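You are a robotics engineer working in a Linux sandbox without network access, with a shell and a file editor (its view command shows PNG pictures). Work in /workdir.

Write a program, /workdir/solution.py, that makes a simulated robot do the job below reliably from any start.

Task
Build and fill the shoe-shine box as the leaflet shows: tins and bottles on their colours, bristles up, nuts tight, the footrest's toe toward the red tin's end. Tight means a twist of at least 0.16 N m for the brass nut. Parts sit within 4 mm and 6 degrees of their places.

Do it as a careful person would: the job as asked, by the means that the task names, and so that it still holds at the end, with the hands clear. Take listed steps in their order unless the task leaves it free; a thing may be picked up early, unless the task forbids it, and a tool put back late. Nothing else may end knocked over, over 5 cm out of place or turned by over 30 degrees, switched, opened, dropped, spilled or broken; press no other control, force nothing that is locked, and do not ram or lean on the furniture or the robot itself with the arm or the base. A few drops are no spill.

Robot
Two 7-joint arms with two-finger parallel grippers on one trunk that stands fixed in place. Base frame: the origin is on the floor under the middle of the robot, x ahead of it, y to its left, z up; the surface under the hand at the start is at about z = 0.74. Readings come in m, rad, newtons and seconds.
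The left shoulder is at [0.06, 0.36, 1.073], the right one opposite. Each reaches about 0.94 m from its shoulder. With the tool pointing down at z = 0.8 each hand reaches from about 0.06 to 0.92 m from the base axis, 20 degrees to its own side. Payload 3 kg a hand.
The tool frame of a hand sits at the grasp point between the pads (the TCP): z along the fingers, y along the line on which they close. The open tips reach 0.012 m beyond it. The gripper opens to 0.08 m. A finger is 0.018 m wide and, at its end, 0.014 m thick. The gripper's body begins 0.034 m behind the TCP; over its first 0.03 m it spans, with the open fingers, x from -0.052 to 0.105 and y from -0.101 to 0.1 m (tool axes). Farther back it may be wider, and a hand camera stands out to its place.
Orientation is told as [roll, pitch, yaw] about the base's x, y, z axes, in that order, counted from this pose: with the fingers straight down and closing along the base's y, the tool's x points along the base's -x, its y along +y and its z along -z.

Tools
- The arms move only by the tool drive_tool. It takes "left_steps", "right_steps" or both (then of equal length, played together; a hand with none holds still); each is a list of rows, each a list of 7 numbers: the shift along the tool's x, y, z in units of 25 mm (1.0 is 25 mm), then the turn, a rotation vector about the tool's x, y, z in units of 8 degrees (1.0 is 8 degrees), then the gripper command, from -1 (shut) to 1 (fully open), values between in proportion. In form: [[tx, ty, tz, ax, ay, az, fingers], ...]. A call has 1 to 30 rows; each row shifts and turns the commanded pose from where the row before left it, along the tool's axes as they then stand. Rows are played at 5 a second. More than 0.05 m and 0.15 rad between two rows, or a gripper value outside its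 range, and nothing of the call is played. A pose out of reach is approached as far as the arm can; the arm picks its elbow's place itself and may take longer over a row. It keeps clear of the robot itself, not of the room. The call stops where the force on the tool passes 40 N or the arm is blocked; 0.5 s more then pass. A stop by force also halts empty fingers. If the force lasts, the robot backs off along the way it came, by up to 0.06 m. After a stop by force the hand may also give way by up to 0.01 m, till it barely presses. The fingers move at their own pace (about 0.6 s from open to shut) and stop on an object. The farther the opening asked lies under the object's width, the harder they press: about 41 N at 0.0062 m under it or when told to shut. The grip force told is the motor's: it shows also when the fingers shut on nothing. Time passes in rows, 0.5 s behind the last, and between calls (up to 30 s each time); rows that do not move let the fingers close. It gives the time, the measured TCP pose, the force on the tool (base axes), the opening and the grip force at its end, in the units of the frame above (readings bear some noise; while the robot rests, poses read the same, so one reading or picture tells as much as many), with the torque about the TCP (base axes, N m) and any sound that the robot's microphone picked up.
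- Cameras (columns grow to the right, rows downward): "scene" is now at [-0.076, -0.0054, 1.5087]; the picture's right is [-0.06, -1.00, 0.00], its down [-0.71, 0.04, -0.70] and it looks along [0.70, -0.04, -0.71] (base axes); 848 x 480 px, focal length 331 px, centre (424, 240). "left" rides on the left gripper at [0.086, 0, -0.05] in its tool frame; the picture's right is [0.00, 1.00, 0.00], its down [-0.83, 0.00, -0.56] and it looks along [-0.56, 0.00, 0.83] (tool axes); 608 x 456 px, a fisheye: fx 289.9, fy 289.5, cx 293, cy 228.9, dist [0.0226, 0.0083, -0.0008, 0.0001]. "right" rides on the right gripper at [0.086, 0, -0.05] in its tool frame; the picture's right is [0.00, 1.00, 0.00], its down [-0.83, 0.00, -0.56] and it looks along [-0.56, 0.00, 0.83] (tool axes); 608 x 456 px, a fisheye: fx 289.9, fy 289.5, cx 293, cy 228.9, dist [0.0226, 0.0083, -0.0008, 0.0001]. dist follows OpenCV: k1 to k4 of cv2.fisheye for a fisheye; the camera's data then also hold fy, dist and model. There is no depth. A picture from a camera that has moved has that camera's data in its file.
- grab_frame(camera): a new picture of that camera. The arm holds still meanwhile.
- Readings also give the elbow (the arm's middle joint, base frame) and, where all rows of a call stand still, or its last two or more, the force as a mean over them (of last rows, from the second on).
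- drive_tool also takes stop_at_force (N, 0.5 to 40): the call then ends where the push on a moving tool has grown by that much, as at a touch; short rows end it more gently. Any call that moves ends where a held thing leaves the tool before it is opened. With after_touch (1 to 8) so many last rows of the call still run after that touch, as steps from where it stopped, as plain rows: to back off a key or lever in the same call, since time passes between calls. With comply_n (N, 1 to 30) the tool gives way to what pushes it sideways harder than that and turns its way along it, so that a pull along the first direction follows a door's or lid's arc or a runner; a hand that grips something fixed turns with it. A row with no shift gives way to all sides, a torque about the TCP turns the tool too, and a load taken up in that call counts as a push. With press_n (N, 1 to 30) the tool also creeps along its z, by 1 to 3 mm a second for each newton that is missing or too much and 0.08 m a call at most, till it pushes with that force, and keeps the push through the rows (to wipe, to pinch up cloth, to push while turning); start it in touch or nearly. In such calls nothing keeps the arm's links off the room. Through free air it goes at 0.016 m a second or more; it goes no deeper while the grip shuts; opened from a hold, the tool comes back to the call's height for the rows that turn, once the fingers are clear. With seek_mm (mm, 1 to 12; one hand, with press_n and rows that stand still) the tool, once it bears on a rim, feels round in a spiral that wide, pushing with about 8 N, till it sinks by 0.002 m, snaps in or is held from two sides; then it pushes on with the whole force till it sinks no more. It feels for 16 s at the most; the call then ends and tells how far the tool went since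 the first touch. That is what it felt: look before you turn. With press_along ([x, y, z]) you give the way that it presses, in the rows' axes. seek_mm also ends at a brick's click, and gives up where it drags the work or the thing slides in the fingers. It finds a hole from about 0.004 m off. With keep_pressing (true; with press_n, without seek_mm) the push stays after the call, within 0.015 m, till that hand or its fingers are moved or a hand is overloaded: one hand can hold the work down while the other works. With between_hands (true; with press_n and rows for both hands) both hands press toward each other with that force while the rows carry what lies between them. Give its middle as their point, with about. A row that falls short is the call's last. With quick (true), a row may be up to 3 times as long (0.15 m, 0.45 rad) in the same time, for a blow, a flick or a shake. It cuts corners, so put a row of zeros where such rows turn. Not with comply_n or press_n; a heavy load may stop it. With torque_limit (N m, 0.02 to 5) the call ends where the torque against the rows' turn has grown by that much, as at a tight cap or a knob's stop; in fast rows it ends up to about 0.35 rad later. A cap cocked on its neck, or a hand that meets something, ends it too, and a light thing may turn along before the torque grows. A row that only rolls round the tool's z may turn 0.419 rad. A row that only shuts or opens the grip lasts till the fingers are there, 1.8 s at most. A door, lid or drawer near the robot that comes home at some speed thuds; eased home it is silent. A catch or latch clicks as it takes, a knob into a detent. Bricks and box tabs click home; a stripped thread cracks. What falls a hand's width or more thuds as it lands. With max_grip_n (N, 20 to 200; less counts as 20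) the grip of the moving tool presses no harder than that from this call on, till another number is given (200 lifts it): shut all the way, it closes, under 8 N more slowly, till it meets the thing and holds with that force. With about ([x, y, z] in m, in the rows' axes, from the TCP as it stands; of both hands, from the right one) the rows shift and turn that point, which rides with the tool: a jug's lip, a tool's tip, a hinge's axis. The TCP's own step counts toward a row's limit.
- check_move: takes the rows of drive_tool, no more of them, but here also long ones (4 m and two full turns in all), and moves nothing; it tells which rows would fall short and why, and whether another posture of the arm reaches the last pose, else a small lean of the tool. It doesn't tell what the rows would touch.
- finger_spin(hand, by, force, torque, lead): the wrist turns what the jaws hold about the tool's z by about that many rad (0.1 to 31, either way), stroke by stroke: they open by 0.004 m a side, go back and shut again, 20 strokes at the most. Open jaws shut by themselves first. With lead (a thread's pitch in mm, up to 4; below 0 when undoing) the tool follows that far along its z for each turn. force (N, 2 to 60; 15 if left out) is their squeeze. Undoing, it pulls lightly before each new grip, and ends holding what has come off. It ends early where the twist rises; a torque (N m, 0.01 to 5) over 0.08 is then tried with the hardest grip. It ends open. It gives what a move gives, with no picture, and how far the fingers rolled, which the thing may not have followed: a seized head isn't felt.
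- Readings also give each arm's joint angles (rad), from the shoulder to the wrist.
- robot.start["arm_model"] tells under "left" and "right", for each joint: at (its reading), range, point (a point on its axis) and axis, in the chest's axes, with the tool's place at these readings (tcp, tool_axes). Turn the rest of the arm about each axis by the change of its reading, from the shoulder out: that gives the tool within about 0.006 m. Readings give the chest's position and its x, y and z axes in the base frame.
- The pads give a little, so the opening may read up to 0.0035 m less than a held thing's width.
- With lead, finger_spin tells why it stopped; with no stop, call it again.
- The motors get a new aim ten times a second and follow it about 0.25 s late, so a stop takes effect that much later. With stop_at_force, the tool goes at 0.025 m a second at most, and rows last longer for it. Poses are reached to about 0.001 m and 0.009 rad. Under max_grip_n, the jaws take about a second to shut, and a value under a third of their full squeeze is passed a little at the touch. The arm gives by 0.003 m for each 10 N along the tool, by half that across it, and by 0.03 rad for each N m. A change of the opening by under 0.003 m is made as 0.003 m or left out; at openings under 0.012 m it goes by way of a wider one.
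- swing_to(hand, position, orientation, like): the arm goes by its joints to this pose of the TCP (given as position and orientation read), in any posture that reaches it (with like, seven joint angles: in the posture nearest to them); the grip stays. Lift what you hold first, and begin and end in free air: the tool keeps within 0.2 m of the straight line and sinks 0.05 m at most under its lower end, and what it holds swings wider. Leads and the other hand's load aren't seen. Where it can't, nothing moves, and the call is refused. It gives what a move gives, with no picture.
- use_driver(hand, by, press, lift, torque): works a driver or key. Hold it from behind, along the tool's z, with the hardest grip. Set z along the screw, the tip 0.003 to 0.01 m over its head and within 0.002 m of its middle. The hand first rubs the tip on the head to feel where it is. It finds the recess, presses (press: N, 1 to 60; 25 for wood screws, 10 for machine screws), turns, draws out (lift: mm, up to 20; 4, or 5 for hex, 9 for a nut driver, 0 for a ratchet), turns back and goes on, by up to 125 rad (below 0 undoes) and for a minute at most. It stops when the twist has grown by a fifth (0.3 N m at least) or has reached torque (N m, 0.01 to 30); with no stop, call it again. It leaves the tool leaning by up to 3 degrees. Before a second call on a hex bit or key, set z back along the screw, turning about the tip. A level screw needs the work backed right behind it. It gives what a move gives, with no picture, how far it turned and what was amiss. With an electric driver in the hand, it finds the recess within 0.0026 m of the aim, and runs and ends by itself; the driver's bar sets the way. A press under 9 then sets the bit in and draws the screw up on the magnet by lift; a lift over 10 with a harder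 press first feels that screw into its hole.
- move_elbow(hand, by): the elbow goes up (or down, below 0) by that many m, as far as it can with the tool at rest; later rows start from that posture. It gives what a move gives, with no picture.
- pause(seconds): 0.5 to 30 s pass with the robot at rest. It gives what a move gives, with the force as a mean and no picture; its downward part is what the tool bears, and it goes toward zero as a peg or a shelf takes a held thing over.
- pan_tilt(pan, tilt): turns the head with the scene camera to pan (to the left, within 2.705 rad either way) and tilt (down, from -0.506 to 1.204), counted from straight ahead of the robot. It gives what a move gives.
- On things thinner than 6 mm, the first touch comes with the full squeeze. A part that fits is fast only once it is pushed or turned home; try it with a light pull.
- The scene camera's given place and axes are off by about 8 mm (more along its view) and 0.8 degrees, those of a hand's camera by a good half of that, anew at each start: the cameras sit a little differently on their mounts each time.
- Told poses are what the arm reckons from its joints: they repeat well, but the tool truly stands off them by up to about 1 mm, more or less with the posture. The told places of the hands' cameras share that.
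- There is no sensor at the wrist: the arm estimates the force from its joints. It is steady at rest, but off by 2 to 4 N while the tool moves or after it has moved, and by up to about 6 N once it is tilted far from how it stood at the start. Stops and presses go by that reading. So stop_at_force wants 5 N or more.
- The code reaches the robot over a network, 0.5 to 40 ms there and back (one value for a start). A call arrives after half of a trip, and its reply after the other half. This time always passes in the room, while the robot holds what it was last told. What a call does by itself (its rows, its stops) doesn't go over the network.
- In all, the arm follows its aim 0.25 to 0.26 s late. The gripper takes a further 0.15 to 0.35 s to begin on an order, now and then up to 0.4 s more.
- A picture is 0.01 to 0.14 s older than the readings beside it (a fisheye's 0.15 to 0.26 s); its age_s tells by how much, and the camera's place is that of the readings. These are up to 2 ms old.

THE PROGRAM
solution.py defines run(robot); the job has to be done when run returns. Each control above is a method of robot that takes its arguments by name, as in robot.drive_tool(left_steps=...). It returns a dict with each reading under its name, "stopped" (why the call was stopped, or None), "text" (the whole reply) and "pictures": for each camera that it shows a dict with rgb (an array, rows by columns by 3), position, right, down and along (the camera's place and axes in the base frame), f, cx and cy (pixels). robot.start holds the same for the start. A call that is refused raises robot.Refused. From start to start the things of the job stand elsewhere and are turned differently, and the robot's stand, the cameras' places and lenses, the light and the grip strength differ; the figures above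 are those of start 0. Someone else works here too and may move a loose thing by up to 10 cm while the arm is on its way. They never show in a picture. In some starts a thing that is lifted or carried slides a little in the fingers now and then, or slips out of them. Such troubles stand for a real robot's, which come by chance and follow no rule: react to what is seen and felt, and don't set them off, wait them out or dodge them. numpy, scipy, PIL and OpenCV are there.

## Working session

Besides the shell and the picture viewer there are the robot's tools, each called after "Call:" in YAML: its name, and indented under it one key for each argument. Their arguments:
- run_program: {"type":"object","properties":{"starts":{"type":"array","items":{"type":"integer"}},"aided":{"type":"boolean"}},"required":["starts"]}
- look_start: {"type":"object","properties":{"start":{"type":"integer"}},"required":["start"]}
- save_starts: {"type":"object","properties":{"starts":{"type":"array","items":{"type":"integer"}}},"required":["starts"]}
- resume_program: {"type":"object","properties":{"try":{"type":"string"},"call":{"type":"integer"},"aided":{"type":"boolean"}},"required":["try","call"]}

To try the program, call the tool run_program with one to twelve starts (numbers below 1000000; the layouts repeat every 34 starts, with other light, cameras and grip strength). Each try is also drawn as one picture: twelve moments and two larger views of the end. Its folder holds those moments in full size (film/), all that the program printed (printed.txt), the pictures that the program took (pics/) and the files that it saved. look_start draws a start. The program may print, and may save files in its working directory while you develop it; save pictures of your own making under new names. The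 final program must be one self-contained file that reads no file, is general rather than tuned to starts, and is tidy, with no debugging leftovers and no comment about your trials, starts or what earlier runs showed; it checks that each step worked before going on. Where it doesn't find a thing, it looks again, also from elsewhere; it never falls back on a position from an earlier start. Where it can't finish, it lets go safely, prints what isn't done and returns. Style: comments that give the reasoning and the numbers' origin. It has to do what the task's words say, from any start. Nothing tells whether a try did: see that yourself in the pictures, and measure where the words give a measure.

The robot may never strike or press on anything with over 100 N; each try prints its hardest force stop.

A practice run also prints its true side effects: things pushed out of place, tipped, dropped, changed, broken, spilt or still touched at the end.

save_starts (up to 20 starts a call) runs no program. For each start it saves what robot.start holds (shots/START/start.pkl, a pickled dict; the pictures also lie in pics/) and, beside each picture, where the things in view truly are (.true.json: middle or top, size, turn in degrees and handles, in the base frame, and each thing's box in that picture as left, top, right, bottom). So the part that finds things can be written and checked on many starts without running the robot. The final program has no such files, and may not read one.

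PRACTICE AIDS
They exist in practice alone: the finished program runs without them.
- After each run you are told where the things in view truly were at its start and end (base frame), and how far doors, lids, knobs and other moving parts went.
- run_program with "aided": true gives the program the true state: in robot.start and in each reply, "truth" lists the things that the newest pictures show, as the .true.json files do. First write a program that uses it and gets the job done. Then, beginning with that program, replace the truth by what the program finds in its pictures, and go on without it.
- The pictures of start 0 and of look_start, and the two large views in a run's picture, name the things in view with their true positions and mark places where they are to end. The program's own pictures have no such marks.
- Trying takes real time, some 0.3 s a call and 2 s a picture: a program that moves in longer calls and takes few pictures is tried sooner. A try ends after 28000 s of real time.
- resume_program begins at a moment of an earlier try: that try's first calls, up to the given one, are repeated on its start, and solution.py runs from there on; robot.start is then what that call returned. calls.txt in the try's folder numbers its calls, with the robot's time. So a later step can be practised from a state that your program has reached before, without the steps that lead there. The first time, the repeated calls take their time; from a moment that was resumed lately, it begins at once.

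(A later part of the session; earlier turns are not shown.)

```bash
cd /workdir/dev; cat src/60_plan.py src/65_places.py
```

```text
# ---------------------------------------------------------------------------
# Planning: which hand takes a thing, how, and by which way
# ---------------------------------------------------------------------------

SPARE = 5 * MM        # room on either side of a thing between the open fingers
RELEASE = 3 * MM      # the same when letting go, where the thing lies between them for sure
HOVER = 12 * MM       # a held thing waits this far above its holder while the camera checks both
RACK_MOUTH = 16 * MM  # the depth of the racks' slots
LEAST_ROOM = 0.4 * MM  # between the padded hand and anything else
STAND_OFF = 55 * MM   # from this far back the hand's camera has the thing in the middle of its picture


class Grasp:
    """The tool's pose in a thing's axes. The fingers close along closing, and come along approach turned by lean about it."""

    def __init__(self, point, closing, approach, lean, width, cost):
        y = np.array(closing, float)
        z = carry(frame(turn=y * lean * DEG), approach)
        self.pose = frame(np.array(point) * MM)
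        self.pose[:3, :3] = np.stack([np.cross(y, z), y, z], 1)
        self.width, self.cost = width * MM, cost


def grasps_of(kind):
    """All the ways to hold a part. The cost prefers a square hold near its middle."""
    across, inward = (0, 1, 0), (0, 0, -1)
    slight, any_lean = range(-40, 41, 10), range(-150, 151, 5)

    def aside(lean, by):
        # A hand that comes from the side stays short of the axis, so that its tips clear the ground under a lying part.
        return by * np.sign(lean) * (abs(lean) > 30)

    if 'tin' in kind:
        ways = [((0, 0, z), lean, 51.5, (z - 19) / 6 + (lean / 25) ** 2) for z in (19, 21, 23) for lean in slight]
    elif 'bottle' in kind:
        ways = [((aside(lean, 4), 0, z), lean, width, cost + min((lean / 45) ** 2, 1.5)) for lean in any_lean
                for z, width, cost in ((69, 21.6, 0.2), (47, 27.6, 0), (33, 27.6, 0), (14, 27.6, 0.5))]
    elif kind == 'dauber':
        ways = [((aside(lean, by), 0, z), lean, width, cost + min((lean / 45) ** 2, 1.5)) for lean in any_lean
                for z, by, width, cost in ((56, 8.5, 15.3, 0.5), (50, 8.5, 15.3, 0.2), (42, 8.5, 15.3, 0),
                                           (34, 8.5, 15.3, 0.1), (7, 7, 22, 0.8))]
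    elif kind == 'brush':
        ways = [((x, 0, z), lean, 27.5, (x / 25) ** 2 + (z - 15) / 4 + (lean / 25) ** 2)
                for x in (-32, -16, 0, 16, 32) for z in (15, 17, 19, 21) for lean in slight]
    elif kind == 'nut':
        ways = [((0, 0, z), lean, 26, (z - 15) / 4 + min((lean / 20) ** 2, 2)) for z in (15, 17, 19) for lean in range(-55, 56, 5)]
    elif kind == 'bridge':
        ways = [((x, 0, z), lean, 36, (x / 40) ** 2 + (lean / 25) ** 2 + (z - 13) / 8)
                for x in (-40, -20, 0, 20, 40) for z in (13, 17.5, 20) for lean in slight]
    elif kind == 'footrest':
        ways = [((x, 0, 21), lean, 49 + 0.15 * x, (x / 20) ** 2 + (lean / 25) ** 2) for x in (-15, 0, 10) for lean in slight]
    else:
        length, thickness, height = 2 * SHAPES[kind].solids[0].corners.max(0) / MM * (1, 1, 0.5)
        ways = [((x, 0, height - depth), lean, thickness, (x / 70) ** 2 + (lean / 25) ** 2 + (4 - depth) / 10)
                for x in np.arange(-105, 106, 15) if abs(x) < length / 2 - 9 for depth in (-2, 4) for lean in slight]
    grasps = [Grasp(point, across, inward, lean, width, cost) for point, lean, width, cost in ways]
    if kind == 'footrest':
        # It has no symmetry that would turn the hand round. Tipped over, only its heel bar can be had.
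        grasps += [Grasp(point, (0, -1, 0), inward, lean, width, cost) for point, lean, width, cost in ways]
        grasps += [Grasp((-33, y, z), (side, 0, 0), inward, lean, 4.5, 3 + (lean / 40) ** 2 + (z - 38) / 2 + abs(y) / 20)
                   for side in (-1, 1) for lean in slight for y in (-10, 0, 10) for z in (38.5, 40, 41.5)]
    points = SHAPES[kind].points
    return [g for g in grasps if block_distance(carry(inverse(g.pose), points), padded_hand(g.width + 2 * SPARE)) > 0]


def symmetries_of(kind):
    """The turns about its own z that leave a part as it is."""
    step = 360 if kind == 'footrest' else 15 if is_round(kind) else 180
    return np.array([turn(z=angle * DEG) for angle in range(0, 360, step)])


GRASPS = {kind: grasps_of(kind) for kind in SHAPES}
SYMMETRIES = {kind: symmetries_of(kind) for kind in SHAPES}


class Station:
    """A pose at which a thing is taken or set down, and what each grasp of each arm costs there.

    The thing comes down from rise above it. square allows only grasps along the thing's own axis.
    rocking lets the hand come 7 degrees askew, which reaches 25 mm farther; a light, loose thing
    rocks into line as the fingers shut.
    """

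    def __init__(self, arms, obstacles, kind, pose, rise=RACK_MOUTH + HOVER, spare=SPARE, square=False, rocking=False):
        self.arms, self.obstacles, self.grasps, self.spare = arms, obstacles, GRASPS[kind], spare
        if is_round(kind):
            # Start from the roll at which the fingers close level.
            pose = pose @ turn(z=heading(pose[2, :2]))
        rocks = np.array([0, -7, 7] if rocking else [0]) * DEG
        self.poses = np.concatenate([pose @ nudged(np.eye(4), spin=(rock, 0, 0), about=(0, 0, 7 * MM)) @ SYMMETRIES[kind] for rock in rocks])
        holds = np.array([grasp.pose for grasp in self.grasps])
        tools = self.poses @ holds[:, None]
        self.efforts = np.array([np.maximum(arm.effort(tools), arm.effort(shift(z=rise) @ tools)) for arm in arms])
        self.efforts += 2 * np.repeat(rocks != 0, len(SYMMETRIES[kind]))
        for failed in obstacles.failures:
            # What has gone wrong once is tried from another side: 15 mm or 30 degrees make a difference.
            change = (tools - failed)[..., :3, :] / (0.7, 0.7, 0.7, 15 * MM)
            self.efforts += 3 * np.exp(-np.sum(change ** 2, (-1, -2)))
        self.efforts[:, square & (holds[:, 2, 2] > -0.999)] = np.inf
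        self.costs = self.efforts.min(-1)   # at the least, as long as the room for the hand is not checked
        self.checked = {}

    def check(self, way):
        """Finds the one of the thing's like poses at which this (arm, grasp) has it easiest."""
        grasp, efforts = self.grasps[way[1]], self.efforts[way]
        hand = padded_hand(grasp.width + 2 * self.spare)
        self.costs[way], self.checked[way] = np.inf, None
        for k in np.argsort(efforts):
            if efforts[k] >= self.costs[way]:
                break
            room = np.inf
            # The empty hand comes and goes along its fingers, the loaded one straight up and down.
            for back, up in ((0, 0), (12 * MM, 0), (30 * MM, 0), (STAND_OFF, 0), (0, 20 * MM)):
                tool = shift(z=up) @ self.poses[k] @ grasp.pose @ shift(z=-back)
                room = min(room, self.obstacles.clearance(tool, hand, 6 * MM))
                if room < LEAST_ROOM:
                    break
            cost = efforts[k] + (1 - room / (6 * MM)) ** 2
            if room >= LEAST_ROOM and cost < self.costs[way]:
                self.costs[way], self.checked[way] = cost, self.poses[k]


class Leg:
    """One carry: an arm takes a thing with a grasp and sets it down at a goal.

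    start and goal are the thing's poses, each turned by the symmetry that suits the arm. place is
    the place in the box that the goal stands for, or None if the thing is only set down for a new grip.
    """

    def __init__(self, cost, arm, grasp, start, goal):
        self.cost, self.arm, self.grasp, self.start, self.goal = cost, arm, grasp, start, goal
        self.place = None


def plan_leg(start, goal, limit=np.inf):
    """The cheapest carry under limit from one station to another, or None."""
    while True:
        costs = start.costs + goal.costs + [grasp.cost for grasp in start.grasps]
        way = np.unravel_index(costs.argmin(), costs.shape)
        if not costs[way] < limit:
            return None
        unchecked = [station for station in (start, goal) if way not in station.checked]
        if not unchecked:
            return Leg(costs[way], start.arms[way[0]], start.grasps[way[1]], start.checked[way], goal.checked[way])
        unchecked[0].check(way)


def resting_poses(obstacles, thing, goal, lying):
    """Free places where a thing can wait for a new grip: upright, or lying with its top toward the robot or a side."""
    if thing.kind == 'footrest':
        poses = [SOCKETS, SOCKETS @ turn(z=np.pi)]
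    else:
        poses = [pose for kind, pose in RACKS if kind == thing.kind]
    if poses:
        above_holder = bounding_block(thing.shape) + [0, 0, 0, 0, 20 * MM, 0]
        return [pose for pose in poses if not lying and obstacles.clearance(pose, above_holder, standing=True) > 2 * MM]
    lean = turn(y=-(94 if thing.kind == 'dauber' else 90) * DEG * lying)
    yaws = (0, 40, -40, 80, -80) if lying else [0] if is_round(thing.kind) else (0, 45, 90, 135)
    stances = stances_of(thing.shape, lean, np.multiply(yaws, DEG))
    cells = level_grid(shift(z=BOARD_Z), (-0.175, 0.11), (-0.4, 0.41), 15 * MM).reshape(-1, 3)
    cells = cells[ground(cells) == BOARD_Z]
    # Best are places on the way, near the robot and far from other things: there the hands have the most choice.
    room = cKDTree(obstacles.points[obstacles.points[:, 2] > BOARD_Z + 13 * MM, :2]).query(cells[:, :2])[0]
    cost = np.linalg.norm(cells - thing.centre, axis=1) + np.linalg.norm(cells - goal[:3, 3], axis=1)
    chosen = []
    for cell in cells[np.argsort(cost + 2 * cells[:, 0] - (2 + 5 * lying) * np.minimum(room, 0.1))]:
        if len(poses) < 10 + 15 * lying and all(np.linalg.norm(cell - other) > 45 * MM for other in chosen):
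            free = [frame(cell) @ stance for stance in stances
                    if obstacles.clearance(frame(cell) @ stance, bounding_block(thing.shape), 16 * MM, standing=True) > 15 * MM]
            poses, chosen = poses + free, chosen + [cell] * bool(free)
    return poses


def plan_carry(arms, obstacles, thing, place, goal):
    """The first leg of the cheapest way to bring a thing to its place, or None.

    If no one grasp suits both ends, the thing is stood up on the way, and a lying one that is hard
    to reach is first laid nearer. Each further leg counts as much as a quite awkward grasp.
    """
    kind, extra = thing.kind, 4
    start = Station(arms, obstacles, kind, thing.pose, rocking=kind == 'brush')
    # Stations from which the place can be reached, each with the cost of the legs that follow.
    onward = [(0, Station(arms, obstacles, kind, goal, place.mouth + HOVER, RELEASE, square=kind == 'nut'))]
    best, total = plan_leg(start, onward[0][1]), np.inf
    if best:
        best.place, total = place, best.cost
    stations = functools.cache(lambda lying: [Station(arms, obstacles, kind, pose)
                                              for pose in resting_poses(obstacles, thing, goal, lying)])
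    for lying in (False, True, True) if kind == 'dauber' or 'bottle' in kind else (False,):
        if total < extra + 3 or (lying and best):
            break
        reached = []
        for station in stations(lying):
            rest = total - extra
            for cost, target in sorted(onward, key=lambda way: way[0])[:5]:
                leg = plan_leg(station, target, rest - cost)
                rest = cost + leg.cost if leg else rest
            if rest < total - extra:
                reached.append((rest + extra, station))
                if leg := plan_leg(start, station, total - extra - rest):
                    best, total = leg, leg.cost + extra + rest
        onward = reached if lying else onward + reached
    return best


def lean_and_yaw(arm, pose):
    """A tool pose as a lean from straight down (rotation vector) after a yaw, counted the way the wrist gets there."""
    axis = np.cross(-UP, pose[:3, 2])
    lean = unit(axis) * np.arctan2(np.linalg.norm(axis), -pose[2, 2])
    yaw = heading((frame(turn=-lean) @ pose @ DOWN)[:2, 0])
    expected = arm.posture(pose)[1] + heading(pose[:3, 3] - arm.shoulder)
    return lean, expected + wrapped(yaw - expected)


def route(arm, obstacles, goal):
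    """Poses that lead the tool up, across at the lowest height that keeps clear of everything, and down to goal."""
    start = arm.aim
    (lean_a, yaw_a), (lean_b, yaw_b) = lean_and_yaw(arm, start), lean_and_yaw(arm, goal)
    count = int(max(np.linalg.norm(goal[:2, 3] - start[:2, 3]) / (20 * MM),
                    (abs(yaw_b - yaw_a) + np.linalg.norm(lean_b - lean_a)) / (7 * DEG))) + 2
    level = [frame(start[:3, 3] + share * (goal[:3, 3] - start[:3, 3]), lean_a + share * (lean_b - lean_a))
             @ turn(z=yaw_a + share * (yaw_b - yaw_a)) @ DOWN for share in np.linspace(0, 1, count)]
    hand = padded_hand(max(arm.opening, arm.gap))

    def free(pose):
        return obstacles.clearance(pose, hand) >= 8 * MM and (
            not arm.load or obstacles.clearance(pose @ arm.hold, bounding_block(arm.load.shape)) >= 11 * MM)

    # The empty hand keeps over the height of a bottle, in case one has been moved into its way.
    for height in np.arange(max(min(start[2, 3], goal[2, 3]), 0 if arm.load else 0.09), 0.42, 15 * MM):
        across = [arm.within_reach(shift(z=max(0, height - pose[2, 3])) @ pose) for pose in level]
        if all(free(pose) for pose in across):
            # The arm follows a quarter of a second late; a row at rest keeps it from cutting a corner.
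            return [across[0]] + across + [across[-1], goal]
    raise Trouble('no free way for the hand')


ATTITUDES = np.array([turn(z=side * DEG) @ turn(y=lean * DEG) @ turn(z=yaw * DEG) @ DOWN for lean in (0, 15, 30, 45)
                      for side in range(0, 360 if lean else 1, 30) for yaw in range(0, 360, 30)])


def looking_at(target, distance, gaze):
    """Tool poses from which the hand's camera has a point at this distance and this angle from the tool's axis, and its places."""
    poses, sight = ATTITUDES.copy(), np.array([-np.sin(gaze), 0, np.cos(gaze)])
    poses[:, :3, 3] = target - poses[:, :3, :3] @ (np.array([86, 0, -50]) * MM + distance * sight)
    return poses, target - distance * poses[:, :3, :3] @ sight


def viewpoint(arms, scene, target, distance, taken):
    """An arm and a tool pose for looking at a point, from another side than the views already taken."""
    # The camera looks 34 degrees off the tool's axis, and the fingers fill its picture from 50 degrees on.
    poses, eyes = looking_at(target, distance, 20 * DEG)
    costs = 4 * (1 - (eyes[:, 2] - target[2]) / distance) + sum(
        4 * np.exp(-np.sum((eyes - view.pose[:3, 3]) ** 2, 1) / (0.5 * distance) ** 2) for view in taken)
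    options = [(cost, arm, k) for rank, arm in enumerate(arms) for k, cost in enumerate(costs + arm.effort(poses) + rank)]
    obstacles, hand = scene.obstacles(), padded_hand(FULL_OPENING)
    for cost, arm, k in sorted(options, key=lambda option: option[0]):
        if np.isfinite(cost) and obstacles.clearance(poses[k], hand, 20 * MM) >= 20 * MM:
            return arm, poses[k]
    return None, None


def side_route(helper, arm, scene):
    """The way to a pose from which the helper's camera sees the thing in the other hand from the side, or None."""
    thing, obstacles = arm.load, scene.obstacles()
    target, normal = thing.centre, arm.aim[:3, 1]
    poses, eyes = map(np.concatenate, zip(*[looking_at(target, distance, 32 * DEG) for distance in (0.28, 0.33, 0.39, 0.46)]))
    # The other hand is to go down, draw back and go home while the helper stands there.
    busy = np.array([shift(z=-60 * MM) @ arm.aim, arm.aim @ shift(z=-60 * MM)] + [
        between(arm.aim, arm.park, share) for share in (0, 0.25, 0.5)])
    # A view is worth the more the nearer it is, and the more squarely it shows the plane of the pads.
    worths = 8 * (0.3 + abs(unit(eyes - target) @ normal)) * 0.3 / np.linalg.norm(eyes - target, axis=1)
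    # From lower than 23 degrees the base shows too flat to tie the two views together.
    usable = (helper.room(poses, arm, busy) > 0) & (unit(eyes - target)[:, 2] > np.sin(23 * DEG))
    efforts = np.where(usable, helper.effort(poses), np.inf)
    points = carry(thing.pose, thing.shape.points[::len(thing.shape.points) // 60 + 1])
    hiding = scene.others(thing) + [(hand_shape(round(arm.gap / MM), True), arm.aim)]
    best, way = 0, None
    for k in np.argsort(efforts - worths)[:60]:
        if efforts[k] - worths[k] >= best:
            break
        hidden = [shape.hides(carry(inverse(pose), points), carry(inverse(pose), eyes[k]), 0) for shape, pose in hiding]
        cost = efforts[k] - worths[k] * (1 - np.any(hidden, 0).mean())
        if cost < best and obstacles.clearance(poses[k], padded_hand(FULL_OPENING), 20 * MM) >= 20 * MM:
            found = route(helper, obstacles, poses[k])
            if helper.room(np.array(found), arm, arm.aim[None]).min() > 0:
                best, way = cost, found
    return way
# ---------------------------------------------------------------------------
# The leaflet's steps
# ---------------------------------------------------------------------------


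class Place:
    """Where a part belongs. mouth is the height over its seat at which the part first meets its holder."""

    def __init__(self, kind, x, y, z, yaw, mouth):
        self.kind, self.mouth = kind, mouth * MM
        self.seat = shift(x * MM, y * MM, z * MM) @ turn(z=yaw * DEG)
        self.tries = 0
        self.tight = False

    def filler(self, scene):
        return next((thing for thing in scene.things if thing.place is self), None)

    def is_done(self, scene):
        return self.filler(scene) is not None and (self.tight or self.kind != 'nut')

    def goal(self, scene):
        """The part's pose there. Boards have about 1 mm of play, so what goes on them follows them as they stand."""
        nominal = scene.base.pose @ self.seat
        placed = [t for t in scene.things if t.place]
        studs = [carry(t.pose, (0, 0, STUD_TOP * MM)) for t in placed if t.kind == 'end board']
        bridges = [t.pose for t in placed if t.kind == 'bridge']
        if self.kind == 'bridge' and len(studs) == 2:
            middle, along = np.mean(studs, 0), studs[0] - studs[1]
        elif self.kind == 'nut' and len(studs) == 2:
            middle, along = min(studs, key=lambda stud: np.linalg.norm(stud - nominal[:3, 3])), nominal[:3, 0]
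        elif self.kind == 'footrest' and bridges:
            middle, along = bridges[0][:3, 3], bridges[0][:3, 0]
        else:
            return nominal
        return frame((*middle[:2], nominal[2, 3]), (0, 0, heading(along * np.sign(along @ nominal[:3, 0]))))

    def holds(self, scene, thing):
        """Whether a part sits here. The holders keep a seated part within 3 mm; the job allows 4 mm and 6 degrees."""
        off = inverse(self.goal(scene)) @ thing.pose
        if self.kind == 'nut' and not self.tight:
            # A nut is in place as soon as it is on its stud, however far up.
            off[2, 3] -= np.clip(off[2, 3], 0, self.mouth - 4 * MM)
        skew = tilt(off) if is_round(self.kind) else min(apart(off @ like, np.eye(4))[1] for like in SYMMETRIES[self.kind])
        return np.linalg.norm(off[:3, 3]) < 3.8 * MM and skew < 5 * DEG


def leaflet_steps():
    """The places, step by step. Within a step the order is free; the far side comes first, while it is easy to reach."""

    def seats(*kinds):
        return [Place(kind, *SEATS[kind], 0, 90, FRAME_HEIGHT) for kind in kinds]

    deck = END_HEIGHT + BRIDGE_HEIGHT
    return [seats('red tin', 'brown tin', 'black tin'),
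            seats('brush', 'dauber', 'blue bottle', 'white bottle'),
            [Place('divider', 0, 0, 0, 90, FORK_HEIGHT)],
            [Place('side board', x, 0, 0, 90, POST_HEIGHT) for x in (76, -76)],
            [Place('end board', 0, y, 0, 0, POST_HEIGHT) for y in (-STUD_Y, STUD_Y)],
            [Place('bridge', 0, 0, END_HEIGHT, 90, STUD_TOP - END_HEIGHT)],
            [Place('nut', 0, y, deck, 0, STUD_TOP - deck) for y in (-STUD_Y, STUD_Y)],
            # The toe points to the red tin's end.
            [Place('footrest', 0, 0, deck, 90 * np.sign(SEATS['red tin'][1]), PEG_LENGTH)]]


def choose_leg(arms, scene, places):
    """The next carry toward filling one of these places: (place, thing, leg)."""
    for place in places:
        goal = place.goal(scene)
        parts = [t for t in scene.things if t.kind == place.kind and not t.place and t.pose is not None]
        plans = [(t, plan_carry(arms, scene.obstacles(t), t, place, goal)) for t in parts]
        plans = [(t, leg) for t, leg in plans if leg]
        if plans:
            return place, *min(plans, key=lambda plan: plan[1].cost + 4 * (plan[1].place is None))
    # Hemmed in or in the way: a loose neighbour that bars the hand is put aside first.
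    loose = [t for t in scene.things if not t.place and t.pose is not None]
    for place, thing, other in itertools.product(places, loose, loose):
        goal = place.goal(scene)
        near = min(np.linalg.norm(other.centre - point) for point in (thing.centre, goal[:3, 3])) < other.shape.radius + 0.13
        if thing.kind == place.kind and other is not thing and near and plan_carry(
                arms, scene.obstacles(thing, other), thing, place, goal):
            obstacles = scene.obstacles(other)
            start = Station(arms, obstacles, other.kind, other.pose)
            for pose in resting_poses(obstacles, other, other.pose, False)[::-1]:
                if apart(pose, other.pose)[0] > 30 * MM and (leg := plan_leg(start, Station(arms, obstacles, other.kind, pose))):
                    return place, other, leg
    return places[0], None, None
```

```bash
cd /workdir/dev; cat src/70_job.py
```

```text
# ---------------------------------------------------------------------------
# The job
# ---------------------------------------------------------------------------

TRIES = 12           # carries and looks spent on one place before the job is given up
TWIST_TIGHT = 0.25   # N m; half as much again as the 0.16 that counts as tight
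TOUCH, PUSH = 7, 15  # N; the force reading is off by up to 4 N while the arm moves
SEATED = 4.5 * MM    # a part that stays higher than this has caught on something; the lowest rim is 6 mm high
# Offsets along and across a part (mm) for its attempts at a holder; the boards' play is 0.5 to 1 mm each way.
ATTEMPTS = ((0, 0), (0, 0), (0, 0.6), (0, -0.6), (1, 0), (-1, 0))
LOOSE_PARTS = (-0.245, 0.21, -0.57, -0.1)   # the work board's right end and the table round it


def downward(x, y, z, yaw=0.0, pitch=0.0):
    return shift(x, y, z) @ turn(z=yaw) @ turn(y=pitch) @ DOWN


class Job:
    def __init__(self, robot):
        self.robot = robot
        self.arms = [Arm(robot, side) for side in ('right', 'left')]
        self.scene = Scene()

    def other(self, arm):
        return self.arms[arm is self.arms[0]]

    # -- Looking ------------------------------------------------------------

    def spot_base(self):
        """The base's pose in the robot's axes, to about 3 cm, from the head camera."""
        best = (-1.0, None)
        for head in (None, (0.0, 0.85), (0.3, 0.8), (-0.3, 0.8)):
            if head:
                self.robot.pan_tilt(pan=head[0], tilt=head[1])
            self.robot.pause(seconds=0.5)
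            view = View(self.robot.grab_frame(camera='scene')['pictures']['scene'], np.eye(4))
            # The table is at 0.74 m, and the hands reach it from about 0.45 to 0.95 m ahead.
            found = match_base(view, shift(0.7, 0, 0.74 - TABLE_Z), 0.25, np.arange(-20, 21, 5) * DEG, 4 * MM)
            best = max(best, found, key=lambda found: found[0])
            if best[0] > 0.4:
                break
        return best[1]

    def calibrate_arm(self, arm, guess):
        """Looks at the base from four sides, which fixes the arm's pose of the box and its camera's errors."""
        for turned in (0, 20 * DEG, -20 * DEG):
            arm.box, arm.mount = guess, np.eye(4)
            reach, outward = np.linalg.norm(arm.shoulder[:2]), heading(-arm.shoulder)
            views = []
            for yaw, pitch, back, height in ((0, -10, 0.14, 0.17), (75, 10, 0.09, 0.2), (0, 22, 0.1, 0.2), (-75, 10, 0.09, 0.2)):
                # A hand that leans toward the robot reaches less far.
                back = max(back, reach - (0.66 if pitch > 15 else 0.74))
                pose = turn(z=outward + turned) @ downward(-back, 0, height, yaw * DEG - turned, pitch * DEG)
                arm.move([shift(z=60 * MM) @ pose, pose] if not views else [pose])
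                views.append(arm.look())
            base, support = calibrate(views, np.eye(4))
            if support > 0.33:
                break
        else:
            raise Trouble('the base was not found')
        arm.box = guess @ base
        for view in views:
            view.rebase(base)
        # Most of the work board's two ends is bare, so their median colour is the board's.
        board = np.vstack([level_grid(shift(z=BOARD_Z), (-0.195, 0.125), ends, 8 * MM).reshape(-1, 3)
                           for ends in ((-0.43, -0.16), (0.16, 0.43))])
        colours = [sample(view.smooth, view.project(board)[None])[0][view.clear(board, self.scene.others())] for view in views]
        arm.gain = BOARD_COLOUR / np.median(np.vstack(colours), 0)
        return views

    def survey(self):
        """Finds the base, the leaflet and the loose parts."""
        for arm in self.arms:
            arm.move([arm.park])
        guess, views = self.spot_base(), []
        for arm in self.arms[::-1]:
            views += self.calibrate_arm(arm, guess)
            if arm.side == 'left':
                arm.move([arm.park])
        if not self.scene.find_leaflet(views):
            # Unseen, it is taken to stand as near as it can, right behind the work board.
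            self.scene.leaflet.pose = shift(WORK_BOARD.high[0], 0, TABLE_Z)
        arm, views = self.arms[0], []
        for x, y, pitch in ((-0.13, -0.25, 15), (-0.13, -0.41, 15), (0, -0.41, 0), (0, -0.25, 0)):
            self.go(arm, arm.within_reach(downward(x, y, 0.2, 0, pitch * DEG)))
            views.append(arm.look())
        self.scene.search(self.scene.lost, views, LOOSE_PARTS)

    def review(self, point, reach, distance):
        """Looks at a spot from three sides and brings the scene up to date there."""
        views = []
        for _ in range(3):
            arm, pose = viewpoint(sorted(self.arms, key=lambda arm: arm.is_parked), self.scene, point, distance, views)
            if arm:
                arm.opening = FULL_OPENING
                self.go(arm, pose)
                views.append(arm.look())
        if views:
            self.scene.update(views, around(point, reach))
        for thing in self.scene.things:
            if thing.pose is not None and np.linalg.norm(thing.centre - point) < 60 * MM and distance < 0.22:
                thing.sure = True

    def hunt(self, thing, distance):
        """Looks for a lost part where it was seen last, and then all over the table."""
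        spots = [np.array([x, y, BOARD_Z]) for x in (-0.13, 0.13) for y in np.arange(-0.48, 0.5, 0.24)]
        if thing.last_seen is not None:
            last = thing.last_seen * (1, 1, 0)
            spots = [last] + sorted(spots, key=lambda spot: np.linalg.norm(spot - last))
        for spot in spots:
            if thing.pose is None:
                self.review(spot, 0.145, distance)

    def looks(self, arm):
        """The hand's own view and, if the other hand is watching, that one's too."""
        scene, helper, views = self.scene, self.other(arm), [arm.look()]
        base_seen = scene.track_base(views)
        if not helper.is_parked:
            view = helper.look()
            view.in_front.append((hand_shape(round(arm.gap / MM), True), arm.pose))
            if not base_seen:
                scene.track_base([view])
            elif (base := scene.base_in([view])) is not None:
                # The two arms disagree by about a millimetre. The base, which both see, takes that out.
                view.rebase(base @ inverse(scene.base.pose))
            views.append(view)
        return views

    # -- Carrying -----------------------------------------------------------

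    def park(self, arm):
        if not arm.is_parked:
            arm.move(route(arm, self.scene.obstacles(), arm.park))

    def go(self, arm, goal):
        """Takes a hand to a pose through free air, after the other one has made room."""
        self.park(self.other(arm))
        arm.move(route(arm, self.scene.obstacles(arm.load), goal), step=25 * MM if arm.load else 35 * MM)

    def watch(self, arm):
        """Has the other hand look on, since a hand's own camera cannot tell how far along its line of sight a thing has slid."""
        helper = self.other(arm)
        helper.opening = FULL_OPENING
        if way := side_route(helper, arm, self.scene):
            helper.move(way)

    def approach(self, thing, leg):
        """Brings the open hand before a thing and looks. Returns the tool's pose for the grasp, or None if the plan no longer fits."""
        arm, scene = leg.arm, self.scene
        grasp = inverse(thing.pose) @ leg.start @ leg.grasp.pose
        planned = thing.pose @ grasp
        arm.opening = min(leg.grasp.width + 2 * SPARE, FULL_OPENING)
        self.go(arm, arm.within_reach(planned @ shift(z=-STAND_OFF)))
        view = arm.look()
        neighbours = [t for t in scene.things if t is not thing and t.pose is not None and not t.place and not t.sure
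                      and np.linalg.norm(t.centre - planned[:3, 3]) < 0.13]
        for other, least in [(thing, DOUBTFUL if thing.sure else FOUND)] + [(t, GONE) for t in neighbours]:
            score = scene.refit(other, [view], wide=other is thing)
            if score is not None and score < least:
                other.sure = False
                self.review(other.centre, 0.125, 0.21)
                return None
        tool = thing.pose @ grasp
        room = scene.obstacles(thing).clearance(tool, padded_hand(arm.opening))
        return tool if room > -1 * MM and apart(tool, planned)[0] < 6 * MM else None

    def take(self, thing, leg, tool):
        arm, grasp = leg.arm, leg.grasp

        def check(as_planned, otherwise):
            if not as_planned:
                self.scene.failures.append(tool)
                arm.load = None
                thing.lose()
                raise Trouble(otherwise)

        arm.settle(tool @ shift(z=-35 * MM), 0.8 * MM)
        arm.drive([tool], step=4 * MM, stop_at_force=TOUCH + 1)
        check(apart(arm.pose, tool)[0] < 3.5 * MM, f'the fingers met something on their way to the {thing.kind}')
        arm.grip(0)
        # The pads give by up to 3.5 mm.
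        check(-4 * MM < arm.gap - grasp.width < 2.5 * MM, f'the fingers shut to {arm.gap / MM:.1f} mm on the {thing.kind}')
        # The pads centre and square the thing; only what lies along them stays as the hand found it.
        off = inverse(arm.pose) @ tool
        arm.load, arm.hold = thing, frame(off[:3, 3] * (1, 0, 1), rotation_vector(off) * (0, 1, 0)) @ inverse(grasp.pose)
        thing.place, thing.sure = None, False
        # No part weighs as much as PUSH, so one that pulls harder is caught on something.
        stopped = arm.drive([shift(z=30 * MM) @ arm.aim], step=5 * MM, stop_at_force=PUSH)
        check(not stopped, f'the {thing.kind} did not come up with the hand')

    def check_hold(self, arm):
        """Looks at the thing in the fingers, which may have slid, and at what it is to be set on."""
        views, scene, thing = self.looks(arm), self.scene, arm.load
        if arm.gap < 2 * MM:
            raise Trouble(f'the {thing.kind} has slipped out')
        for other in scene.things:
            if other.place and other.kind in ('end board', 'bridge') and thing.kind in ('bridge', 'nut', 'footrest'):
                scene.refit(other, views)
        scene.fit_held(thing, arm.pose, views)
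        arm.hold = inverse(arm.pose) @ thing.pose

    def lower(self, arm, goal, mouth, feel):
        """Lowers the held thing from over its holder's mouth. Returns how far above its seat it stays."""
        thing, tool = arm.load, goal @ inverse(arm.hold)

        def height():
            return arm.pose[2, 3] - tool[2, 3]

        if self.scene.obstacles(thing).clearance(tool, padded_hand(arm.gap)) < -3 * MM:
            raise Trouble(f'the {thing.kind} has slid so that the hand has no room')
        if not arm.settle(shift(z=mouth + 5 * MM) @ tool):
            raise Trouble(f'the hand does not get to where the {thing.kind} goes')
        if is_long(thing.kind):
            # Caught at one end, a long part swings in the fingers before any force shows. The cameras see that.
            arm.drive([shift(z=mouth - 7 * MM) @ tool], step=2 * MM, stop_at_force=TOUCH)
            expected = thing.pose
            self.check_hold(arm)
            if height() > mouth - 3 * MM or carry(thing.pose - expected, thing.shape.corners)[:, 2].max() > 4 * MM:
                return mouth
        arm.drive([shift(z=-3 * MM) @ tool], step=2 * MM, stop_at_force=TOUCH)
        if feel and height() > mouth - 3 * MM:
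            arm.drive([arm.aim] * 5, press_n=10, seek_mm=3, press_along=[float(v) for v in -arm.pose[2, :3]])
            arm.told_aim = arm.told
        if SEATED < height() < mouth - 2 * MM and thing.kind != 'nut':
            arm.drive([shift(z=-height() - 4 * MM) @ arm.aim], step=2 * MM, stop_at_force=PUSH)
        return height()

    def set_down(self, arm, pose, place=None):
        """Sets the held thing down at a pose, or into the place that this stands for, with a new look each time it catches."""
        scene, thing = self.scene, arm.load
        mouth = place.mouth if place else RACK_MOUTH
        on_stud = place is not None and thing.kind == 'nut'
        like = inverse(place.goal(scene)) @ pose if place else None

        def goal():
            return place.goal(scene) @ like if place else pose

        for attempt, (along, across) in enumerate(ATTEMPTS):
            over = shift(z=mouth + HOVER) @ goal() @ inverse(arm.hold)
            if attempt:
                arm.move([shift(z=over[2, 3] - arm.aim[2, 3]) @ arm.aim, over], step=8 * MM)
            else:
                self.go(arm, over)
                self.watch(arm)
            self.check_hold(arm)
            height = self.lower(arm, goal() @ shift(along * MM, across * MM), mouth, feel=bool(place) and (attempt > 0 or on_stud))
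            # A nut comes to rest where its thread begins, half way down the stud's free end.
            if height < (mouth - 4 * MM if on_stud else SEATED):
                return
        raise Trouble(f'the {thing.kind} does not go down')

    def let_go(self, arm, width):
        thing, arm.load = arm.load, None
        thing.pose = rested(thing.shape, thing.pose)
        # Under 12 mm the fingers would first open wider of their own accord.
        arm.grip(max(width + 2 * RELEASE, 12.5 * MM))
        arm.back_off()

    def carry(self, thing, leg):
        tool = self.approach(thing, leg)
        if tool is None:
            return
        arm, origin = leg.arm, tool @ inverse(leg.grasp.pose)
        self.take(thing, leg, tool)
        try:
            self.set_down(arm, leg.goal, leg.place)
        except Trouble:
            if self.still_holds(arm):
                self.scene.failures.append(leg.goal @ leg.grasp.pose)
                arm.move([shift(z=15 * MM) @ arm.aim], step=8 * MM)
                self.set_down(arm, origin)
                self.let_go(arm, leg.grasp.width)
                self.confirm(arm, thing)
            raise
        thing.place = leg.place
        if thing.kind == 'nut' and leg.place:
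            arm.load = None
            self.spin(arm, thing, leg.grasp)
        else:
            self.let_go(arm, leg.grasp.width)
        self.confirm(arm, thing)

    def still_holds(self, arm):
        arm.call('pause', seconds=1)
        if arm.load and arm.gap < 2 * MM:
            arm.load.lose()
            arm.load = None
        return arm.load is not None

    def confirm(self, arm, thing):
        """Looks at a thing that the hand has just left."""
        score = self.scene.refit(thing, self.looks(arm))
        # A placed part was felt to sit, and may show poorly for its glare and its neighbours.
        if (score is not None and score < (DOUBTFUL if thing.place else FOUND)) or (thing.place and not thing.place.holds(self.scene, thing)):
            self.review(thing.centre, 0.1, 0.21)
        elif thing.place:
            thing.sure = True

    # -- The nuts -----------------------------------------------------------

    def spin(self, arm, nut, grasp):
        """Runs a nut down its stud, with the fingers round it, until it bears and stands a tight nut's twist."""
        place, middle = nut.place, arm.pose[:2, 3]
        lowest = place.goal(self.scene)[2, 3] + grasp.pose[2, 3]
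        for _ in range(8):
            # The thread has a pitch of 1 mm.
            reply = arm.call('finger_spin', hand=arm.side, by=31, lead=1, torque=TWIST_TIGHT, force=20)
            arm.told_aim, arm.opening = arm.told, arm.gap
            twisted = 'torque asked' in (reply['stopped'] or '')
            # Fingers that rub may end a call too. A tight nut ends it at once, with the hand down at the thread's end.
            place.tight = twisted and reply['fingers rolled'] < 1 and arm.pose[2, 3] < lowest + SEATED
            if place.tight or (reply['stopped'] and not twisted):
                break
            # The hand wanders by a millimetre as it turns.
            arm.settle(downward(*middle, max(arm.pose[2, 3], lowest), heading((arm.pose @ DOWN)[:2, 0])), 0.5 * MM)
        if place.tight:
            nut.pose = place.goal(self.scene)
        arm.back_off()

    def tighten(self, place):
        """Takes hold of a nut that is on its stud already."""
        nut = place.filler(self.scene)
        station = Station(self.arms, self.scene.obstacles(nut), 'nut', nut.pose, square=True)
        leg = plan_leg(station, station)
        if not leg:
            raise Trouble('no hand reaches the nut')
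        tool = self.approach(nut, leg)
        if tool is not None:
            leg.arm.settle(tool @ shift(z=-20 * MM))
            leg.arm.move([tool], step=4 * MM, stop_at_force=TOUCH)
            self.spin(leg.arm, nut, leg.grasp)
            self.confirm(leg.arm, nut)

    # -- The whole ----------------------------------------------------------

    def advance(self, places):
        """Does the next thing that brings one of these places nearer to being done."""
        scene = self.scene
        if scene.lost:
            thing = scene.lost[0]
            self.hunt(thing, 0.22 if places[0].tries >= TRIES / 2 else 0.27)
            # A search of the whole table is worth making only twice.
            places[0].tries += 1 if thing.pose is not None else TRIES / 2 + 1
            return
        if places[0].filler(scene):
            places[0].tries += 1
            return self.tighten(places[0])
        place, thing, leg = choose_leg(self.arms, scene, places)
        place.tries += 1
        if not leg:
            parts = [t for t in scene.things if t.kind == place.kind and not t.place]
            place.tries += 2
            self.review(parts[int(place.tries) % len(parts)].centre, 0.125, 0.21)
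        elif not (thing.sure or (thing.clear and is_level(thing.pose))):
            # One picture does not tell how a thing leans.
            self.review(thing.centre, 0.07, 0.19)
        else:
            self.carry(thing, leg)

    def recover(self):
        """Frees the hands after trouble. What one still holds is lowered onto whatever is under it."""
        for arm in self.arms:
            if not arm.is_parked:
                if self.still_holds(arm):
                    arm.drive([shift(z=-0.3) @ arm.aim], step=5 * MM, stop_at_force=TOUCH)
                    thing = arm.load
                    self.let_go(arm, arm.gap)
                    thing.lose()
                else:
                    arm.grip(max(arm.opening, arm.gap + 2 * RELEASE))
                    arm.back_off()

    def undone(self):
        """The places of the first step that is not done."""
        steps = ([place for place in step if not place.is_done(self.scene)] for step in self.scene.steps)
        return next((places for places in steps if places), [])

    def build(self):
        """Works through the leaflet, and looks the box over when all is done."""
        looked_over = False
        while (places := self.undone()) or not looked_over:
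            if any(place.tries > TRIES for place in places):
                return
            try:
                looked_over = not places
                if places:
                    self.advance(places)
                else:
                    self.review(carry(self.scene.base.pose, UP * 60 * MM), 0.16, 0.3)
            except Trouble as trouble:
                print(f'Trying again: {trouble}.')
                self.recover()


def run(robot):
    job = Job(robot)
    try:
        job.survey()
        job.build()
        for arm in job.arms:
            job.park(arm)
    except Trouble as trouble:
        print(f'Stopped: {trouble}.')
    left = [place.kind for place in job.scene.places if not place.is_done(job.scene)]
    print('Not done: ' + ', '.join(left) + '.' if left else 'The box is built and filled.')
```

```bash
cd /workdir/dev; cat src/40_world.py src/47_scene.py
```

```text
# ---------------------------------------------------------------------------
# What stands where
# ---------------------------------------------------------------------------

BOARD_Z, TABLE_Z = -14 * MM, -26 * MM   # the work board that the kit lies on, and the table
WORK_BOARD = Shape(block(-205, 134, -440, 440, -26, -14, 'beech'))
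LEAFLET = Shape(Solid(oblong(0, 186, -210, 210), oblong(145, 148, -210, 210), 0, 265, 'white'))

# The racks are part of the work board. Each is given by the pose of the part that stands in it.
ALONG_Y = turn(z=90 * DEG)
RACKS = [(kind, shift(x * MM, y * MM, z * MM) @ ALONG_Y) for kind, x, y, z in (
    ('divider', -165, 300, -14), ('side board', -115, 300, -14), ('side board', -65, 300, -14),
    ('end board', 5, 255, -14), ('end board', 90, 355, -14), ('bridge', -160, 0, -4))]
SOCKETS = shift(0, -340 * MM, 0) @ turn(z=-90 * DEG)
FITTINGS = Shape(
    *[block(x - 10, x + 10, y + end * reach - 7, y + end * reach + 7, -14, 2) for end in (-1, 1) for x, y, reach in
      ((-165, 300, 97), (-115, 300, 97), (-65, 300, 97), (5, 255, 50), (90, 355, 50))],
    *[block(-186, -134, end * 80 - 5, end * 80 + 5, -14, 4) for end in (-1, 1)],
    *[rod(8.5, -14, 0, None, 0, y) for y in (-310, -370)],
    *[rod(4, -14, -2, None, -165, y) for y in (-345, -400)])
BIN = Shape(block(20, 260, 470, 660, -26, 110))


def ground(points):
    """The height of the base, the work board or the table under each point."""
    x, y = points[..., 0], points[..., 1]
    on_base = (abs(x) < BASE.high[0]) & (abs(y) < BASE.high[1])
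    on_board = (x > WORK_BOARD.low[0]) & (x < WORK_BOARD.high[0]) & (abs(y) < WORK_BOARD.high[1])
    return np.where(on_base, 0.0, np.where(on_board, BOARD_Z, TABLE_Z))


def rested(shape, pose):
    """The pose, raised if it sinks into the ground."""
    corners = carry(pose, shape.corners)
    return shift(z=max(0.0, (ground(corners) - corners[:, 2]).max())) @ pose


class Thing:
    """A part or a fixture. pose is None while it is lost; place is where it sits in the box, once it does."""

    def __init__(self, kind, pose=None, shape=None):
        self.kind, self.pose, self.place = kind, pose, None
        self.shape = shape or SHAPES[kind]
        self.last_seen = None
        self.clear = True   # it looked as it should when it was found
        self.sure = False   # confirmed from close by and from several sides

    @property
    def centre(self):
        return carry(self.pose, self.shape.centre)

    def lose(self):
        self.last_seen, self.pose, self.place, self.sure = self.centre, None, None, False


class Obstacles:
    """Points on everything that stands above the ground, and the tool poses at which something went wrong before."""

    def __init__(self, things, failures):
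        self.failures = failures
        points = np.vstack([carry(t.pose, t.shape.points) for t in things if t.pose is not None] +
                           [WORK_BOARD.edges[:, :3]])
        # The flat tops of base and board are left to ground(), which is exact and quicker.
        flat = (abs(points[:, 2] - ground(points)) < MM) & (abs(ground(points + 6 * MM) - ground(points - 6 * MM)) < MM)
        self.points = points[~flat & (points[:, 2] > TABLE_Z)].astype(np.float32)

    def clearance(self, pose, blocks, enough=12 * MM, standing=False):
        """The least distance, up to enough, between these blocks at a pose and anything else (but the ground, if they stand on it)."""
        corners = carry(pose, blocks[:, CORNERS])
        least = enough if standing else min(enough, (corners[..., 2] - ground(corners)).min())
        low, high = corners.min((0, 1)) - enough, corners.max((0, 1)) + enough
        near = self.points[self.points[:, 2] > low[2]]
        near = near[((near > low) & (near < high)).all(1)]
        return min(least, block_distance(carry(inverse(pose), near), blocks))


CORNERS = np.array([(x, y, z) for x in (0, 1) for y in (2, 3) for z in (4, 5)])


def block_distance(points, blocks):
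    if len(points) == 0:
        return np.inf
    outside = [np.maximum(blocks[:, 2 * k, None] - points[:, k], points[:, k] - blocks[:, 2 * k + 1, None]) for k in range(3)]
    return np.maximum(np.maximum(outside[0], outside[1]), outside[2]).min()


def padded_hand(opening):
    """The hand's blocks in metres. Parts far from the fingers stray more when the hand is a little turned."""
    pads = np.array([0.5] * 6 + [3, 3, 4, 4, 8, 12])
    return (hand_blocks(opening) + pads[:, None] * (-1, 1, -1, 1, -1, 1)) * MM


def bounding_block(shape):
    return np.stack([shape.low, shape.high], 1).reshape(1, 6)
# ---------------------------------------------------------------------------
# The scene: what the pictures have shown of every part
# ---------------------------------------------------------------------------

# Likeness from which a part counts as plainly seen and as found, and under which it is in doubt and gone.
CLEAR, FOUND, DOUBTFUL, GONE = 0.5, 0.36, 0.2, 0.08

# How a part may lie about, as turns about its x axis in degrees: upright, over the work board's
# edge or against the leaflet, on its side, upside down. The footrest tips over its row of pegs.
# The rarer a stance is, the more it has to beat the others by in likeness.
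LEANS = {'tin': {0: 0, 24: 0.06, 90: 0.2, 180: 0.28}, 'nut': {0: 0, 24: 0.08, 90: 0.1, 180: 0.1},
         'bottle': {0: 0, 32: 0.05, 55: 0.05, 90: 0}, 'dauber': {0: 0, 40: 0.05, 70: 0.05, 94: 0},
         'brush': {0: 0, 22: 0.06, 90: 0.08, 180: 0.1}, 'footrest': {0: 0, 52: 0, -52: 0, 180: 0.08},
         'bridge': {0: 0, 90: 0.05, 180: 0}, 'divider': {0: 0, 45: 0.05, 90: 0}, 'board': {0: 0, 45: 0.05, 90: 0}}


def is_round(kind):
    return kind.split()[-1] in ('tin', 'bottle', 'dauber', 'nut')


def is_long(kind):
    return SHAPES[kind].radius > 60 * MM


def around(point, reach):
    return point[0] - reach, point[0] + reach, point[1] - reach, point[1] + reach


def within(point, region):
    return region[0] < point[0] < region[1] and region[2] < point[1] < region[3]


def is_level(pose):
    return tilt(pose) < 2 * DEG


class Scene:
    def __init__(self):
        self.base = Thing('base', np.eye(4), BASE)
        self.leaflet = Thing('leaflet', None, LEAFLET)
        self.fixtures = [self.base, self.leaflet, Thing('fittings', np.eye(4), FITTINGS), Thing('bin', np.eye(4), BIN)]
        self.things = [Thing(kind) for kind in (*SEATS, 'nut', 'nut', 'footrest')] + [Thing(*rack) for rack in RACKS]
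        self.steps = leaflet_steps()
        self.places = [place for step in self.steps for place in step]
        self.failures = []

    def obstacles(self, *without):
        return Obstacles([t for t in self.fixtures + self.things if t not in without], self.failures)

    def others(self, *without):
        """What may hide a part."""
        return [(t.shape, t.pose) for t in [self.base, *self.things] if t.pose is not None and t not in without]

    @property
    def lost(self):
        return [t for t in self.things if t.pose is None]

    def find_leaflet(self, views):
        """The leaflet stands behind the box, facing the robot. Returns whether it was found."""

        def best(poses):
            return max([fitted(views, LEAFLET, pose, (3, 6, 1, 0.1, 0.1, 1), self.others()) for pose in poses],
                       key=lambda found: found[1], default=(None, 0))

        stances = stances_of(LEAFLET, np.eye(4), np.arange(-14, 15) * DEG)
        pose, support = best(sweep(views, LEAFLET, stances, (0.21, 0.33, -0.09, 0.09), lambda points: [TABLE_Z], 8))
        if pose is not None:
            # Its long foot fixes all but the place along that line, which only its two sides show.
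            pose, support = best([pose @ shift(y=y) for y in np.arange(-0.24, 0.24, 10 * MM)])
        self.leaflet.pose = pose
        return support > 0.4

    def base_in(self, views):
        """The base's pose as the views show it, or None. It is loose and slides under a few newtons."""
        old = self.base.pose
        level = frame(old[:3, 3] * (1, 1, 0), (0, 0, heading(old[:, 0])))
        pose, support = tracked(views, BASE, [level], (1, 1, 0.7, 0.12, 0.12, 0.2), (4, 4, 0.7, 0.12, 0.12, 1), self.others(self.base))
        return pose if support > 0.2 else None

    def track_base(self, views):
        """Moves the base, with all that is in it, to where the views show it. Returns whether they do."""
        pose = self.base_in(views)
        if pose is not None:
            for thing in self.things:
                if thing.place:
                    thing.pose = pose @ inverse(self.base.pose) @ thing.pose
            self.base.pose = pose
        return pose is not None

    def fit_held(self, thing, tool, views):
        """Corrects the pose of a thing between the pads, by the hand's own view and, if there is one, one from the side.

        It can only slide and swing in the plane of the pads, the tool's x-z plane.
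        """
        others, swings = self.others(thing), (0, 7, -7, 15, -15, 25, -25) if len(views) > 1 else (0,)
        guesses = [tool @ turn(y=swing * DEG) @ inverse(tool) @ thing.pose for swing in swings]
        rough, _ = tracked(views[-1:], thing.shape, guesses, (1, 0.3, 1, 0.2, 0.7, 0.2), (6, 0.3, 6, 0.2, 4, 0.2), others, tool)
        thing.pose, support = fitted(views, thing.shape, rough, (1, 0.4, 1, 0.4, 0.7, 0.6, 3), others, False, tool)
        return support

    def refit(self, thing, views, wide=False):
        """Corrects a part's pose by the views. Returns its likeness, or None if they show too little of it."""
        others = self.others(thing)
        if thing.place:
            spreads = (1.2, 1.2, 1, 0.7, 0.7, 0.7)
        else:
            spreads = (3, 3, 0.7, 0.3, 0.3, 2) if is_level(thing.pose) else (3, 3, 2, 4, 4, 4)
        pose, _ = fitted(views, thing.shape, thing.pose, spreads, others, wide)
        score, shown = likeness(views, thing.shape, pose, others)
        if shown < 0.4:
            return None
        if is_round(thing.kind):
            # No picture tells a round part's roll, so it keeps the one that its grasp was planned for.
            pose = pose @ turn(z=-heading((inverse(thing.pose) @ pose)[:2, 0]))
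        if score > DOUBTFUL:
            thing.pose = rested(thing.shape, pose)
        return score

    def misfit(self, shape, pose, without):
        """How far (m) a pose sinks into something, or floats above everything."""
        points = carry(pose, shape.points)
        inner = carry(pose, shape.skin[:, :3] - 1.5 * MM * shape.skin[:, 3:])
        depth = (ground(points) - points[:, 2]).max()
        touch = depth
        for other in self.fixtures + self.things:
            if other.pose is not None and other is not without:
                if np.linalg.norm(other.centre - carry(pose, shape.centre)) < shape.radius + other.shape.radius:
                    back = inverse(other.pose)
                    # Two like parts at one pose only touch with their skins, so the room that they share counts too.
                    into = max(other.shape.depth(carry(back, points)).max(),
                               50 * MM * np.mean(other.shape.depth(carry(back, inner)) > 0) - 5 * MM)
                    # Pins, sockets and racks reach into the parts that they hold.
                    depth, touch = max(depth, into * (other.kind != 'fittings')), max(touch, into)
        return max(depth, -touch)

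    def sightings(self, thing, views, region):
        """Poses in a region that look like this part, each with the rarity of its stance."""
        shape, others = thing.shape, self.others(thing)
        # What falls into the filled box comes to lie on the parts there.
        heaps = [0.012, 0.024, 0.036, 0.048] if any(t.place for t in self.things) else []
        heaps += [t.pose[2, 3] + BRIDGE_HEIGHT * MM for t in self.things if t.place and t.kind == 'bridge']
        # Holders keep a part at heights that the sweep does not try.
        held = [pose for kind, pose in RACKS if kind == thing.kind] + [
            shift(z=share * place.mouth) @ place.goal(self) for place in self.places for share in (0, 0.5) if place.kind == thing.kind]

        def levels(points):
            heights = np.unique(ground(points))
            return [*heights, *heaps] if heights.max() == 0 else heights

        for lean, rarity in LEANS[thing.kind.split()[-1]].items():
            # The far end of a part moves by 7 mm from one stance to the next.
            radius = shape.radius * (abs(np.sin(lean * DEG)) if is_round(thing.kind) else 1)
            yaws = np.linspace(0, 2 * np.pi, max(1, int(2 * np.pi * radius / (7 * MM))), endpoint=False)
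            poses = sweep(views, shape, stances_of(shape, turn(x=lean * DEG), yaws), region, levels, 4)
            for pose in poses + held * (lean == 0):
                spreads = (3, 3, 3, 7, 7, 4) if lean else (3, 3, 1.2, 0.3, 0.3, 4)
                yield fitted(views, shape, pose, spreads, others)[0], rarity

    def search(self, things, views, region):
        """Gives lost parts the poses that explain the views best, the clearest first."""

        def merit(thing, pose, rarity):
            score, shown = likeness(views, thing.shape, pose, self.others(thing))
            # Up to 3 mm of misfit are within the errors. One view alone does not tell a part's height.
            return score - rarity - 0.04 * max(self.misfit(thing.shape, pose, thing) / MM - 3, 0) - 0.3 * max(1.5 - shown, 0)

        poses = {}
        for thing in things:
            if thing.kind not in poses:
                poses[thing.kind] = list(self.sightings(thing, views, region))
        queue = [[merit(thing, *found), thing, *found] for thing in things for found in poses[thing.kind]]
        while queue := sorted((entry for entry in queue if entry[1].pose is None and entry[0] > FOUND), key=lambda entry: -entry[0]):
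            score, thing, pose, rarity = queue[0]
            # Parts found meanwhile may have taken its room.
            queue[0][0] = merit(thing, pose, rarity)
            if queue[0][0] > score - 0.01:
                thing.pose, thing.clear = rested(thing.shape, pose), score > CLEAR

    def update(self, views, region):
        """Checks what is known of a region against the views, and searches it for what is missing."""
        self.track_base(views)
        unclear = []
        for thing in self.things:
            if thing.pose is None or not within(thing.centre, region):
                continue
            if thing.place and thing.sure:
                # It was felt and seen to sit. Glare and its neighbours may hide it, so only plain absence counts.
                score, shown = likeness(views, thing.shape, thing.pose, self.others(thing))
                if score < GONE and shown > 1.2:
                    thing.lose()
                continue
            score = self.refit(thing, views, wide=not thing.place)
            if score is not None and score < (DOUBTFUL if thing.place else CLEAR):
                unclear += [(thing, thing.pose)] * bool(score > DOUBTFUL)
                thing.lose()
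        self.search(self.lost, views, region)
        for thing, pose in unclear:
            if thing.pose is None and self.misfit(thing.shape, pose, thing) < 5 * MM:
                thing.pose = pose
        self.take_stock()

    def take_stock(self):
        """Notes which parts sit in their places."""
        for place in self.places:
            sitting = [t for t in self.things if t.kind == place.kind and t.pose is not None and place.holds(self, t)]
            for thing in self.things:
                if thing.place is place or thing in sitting[:1]:
                    thing.place = place if thing in sitting[:1] else None
```

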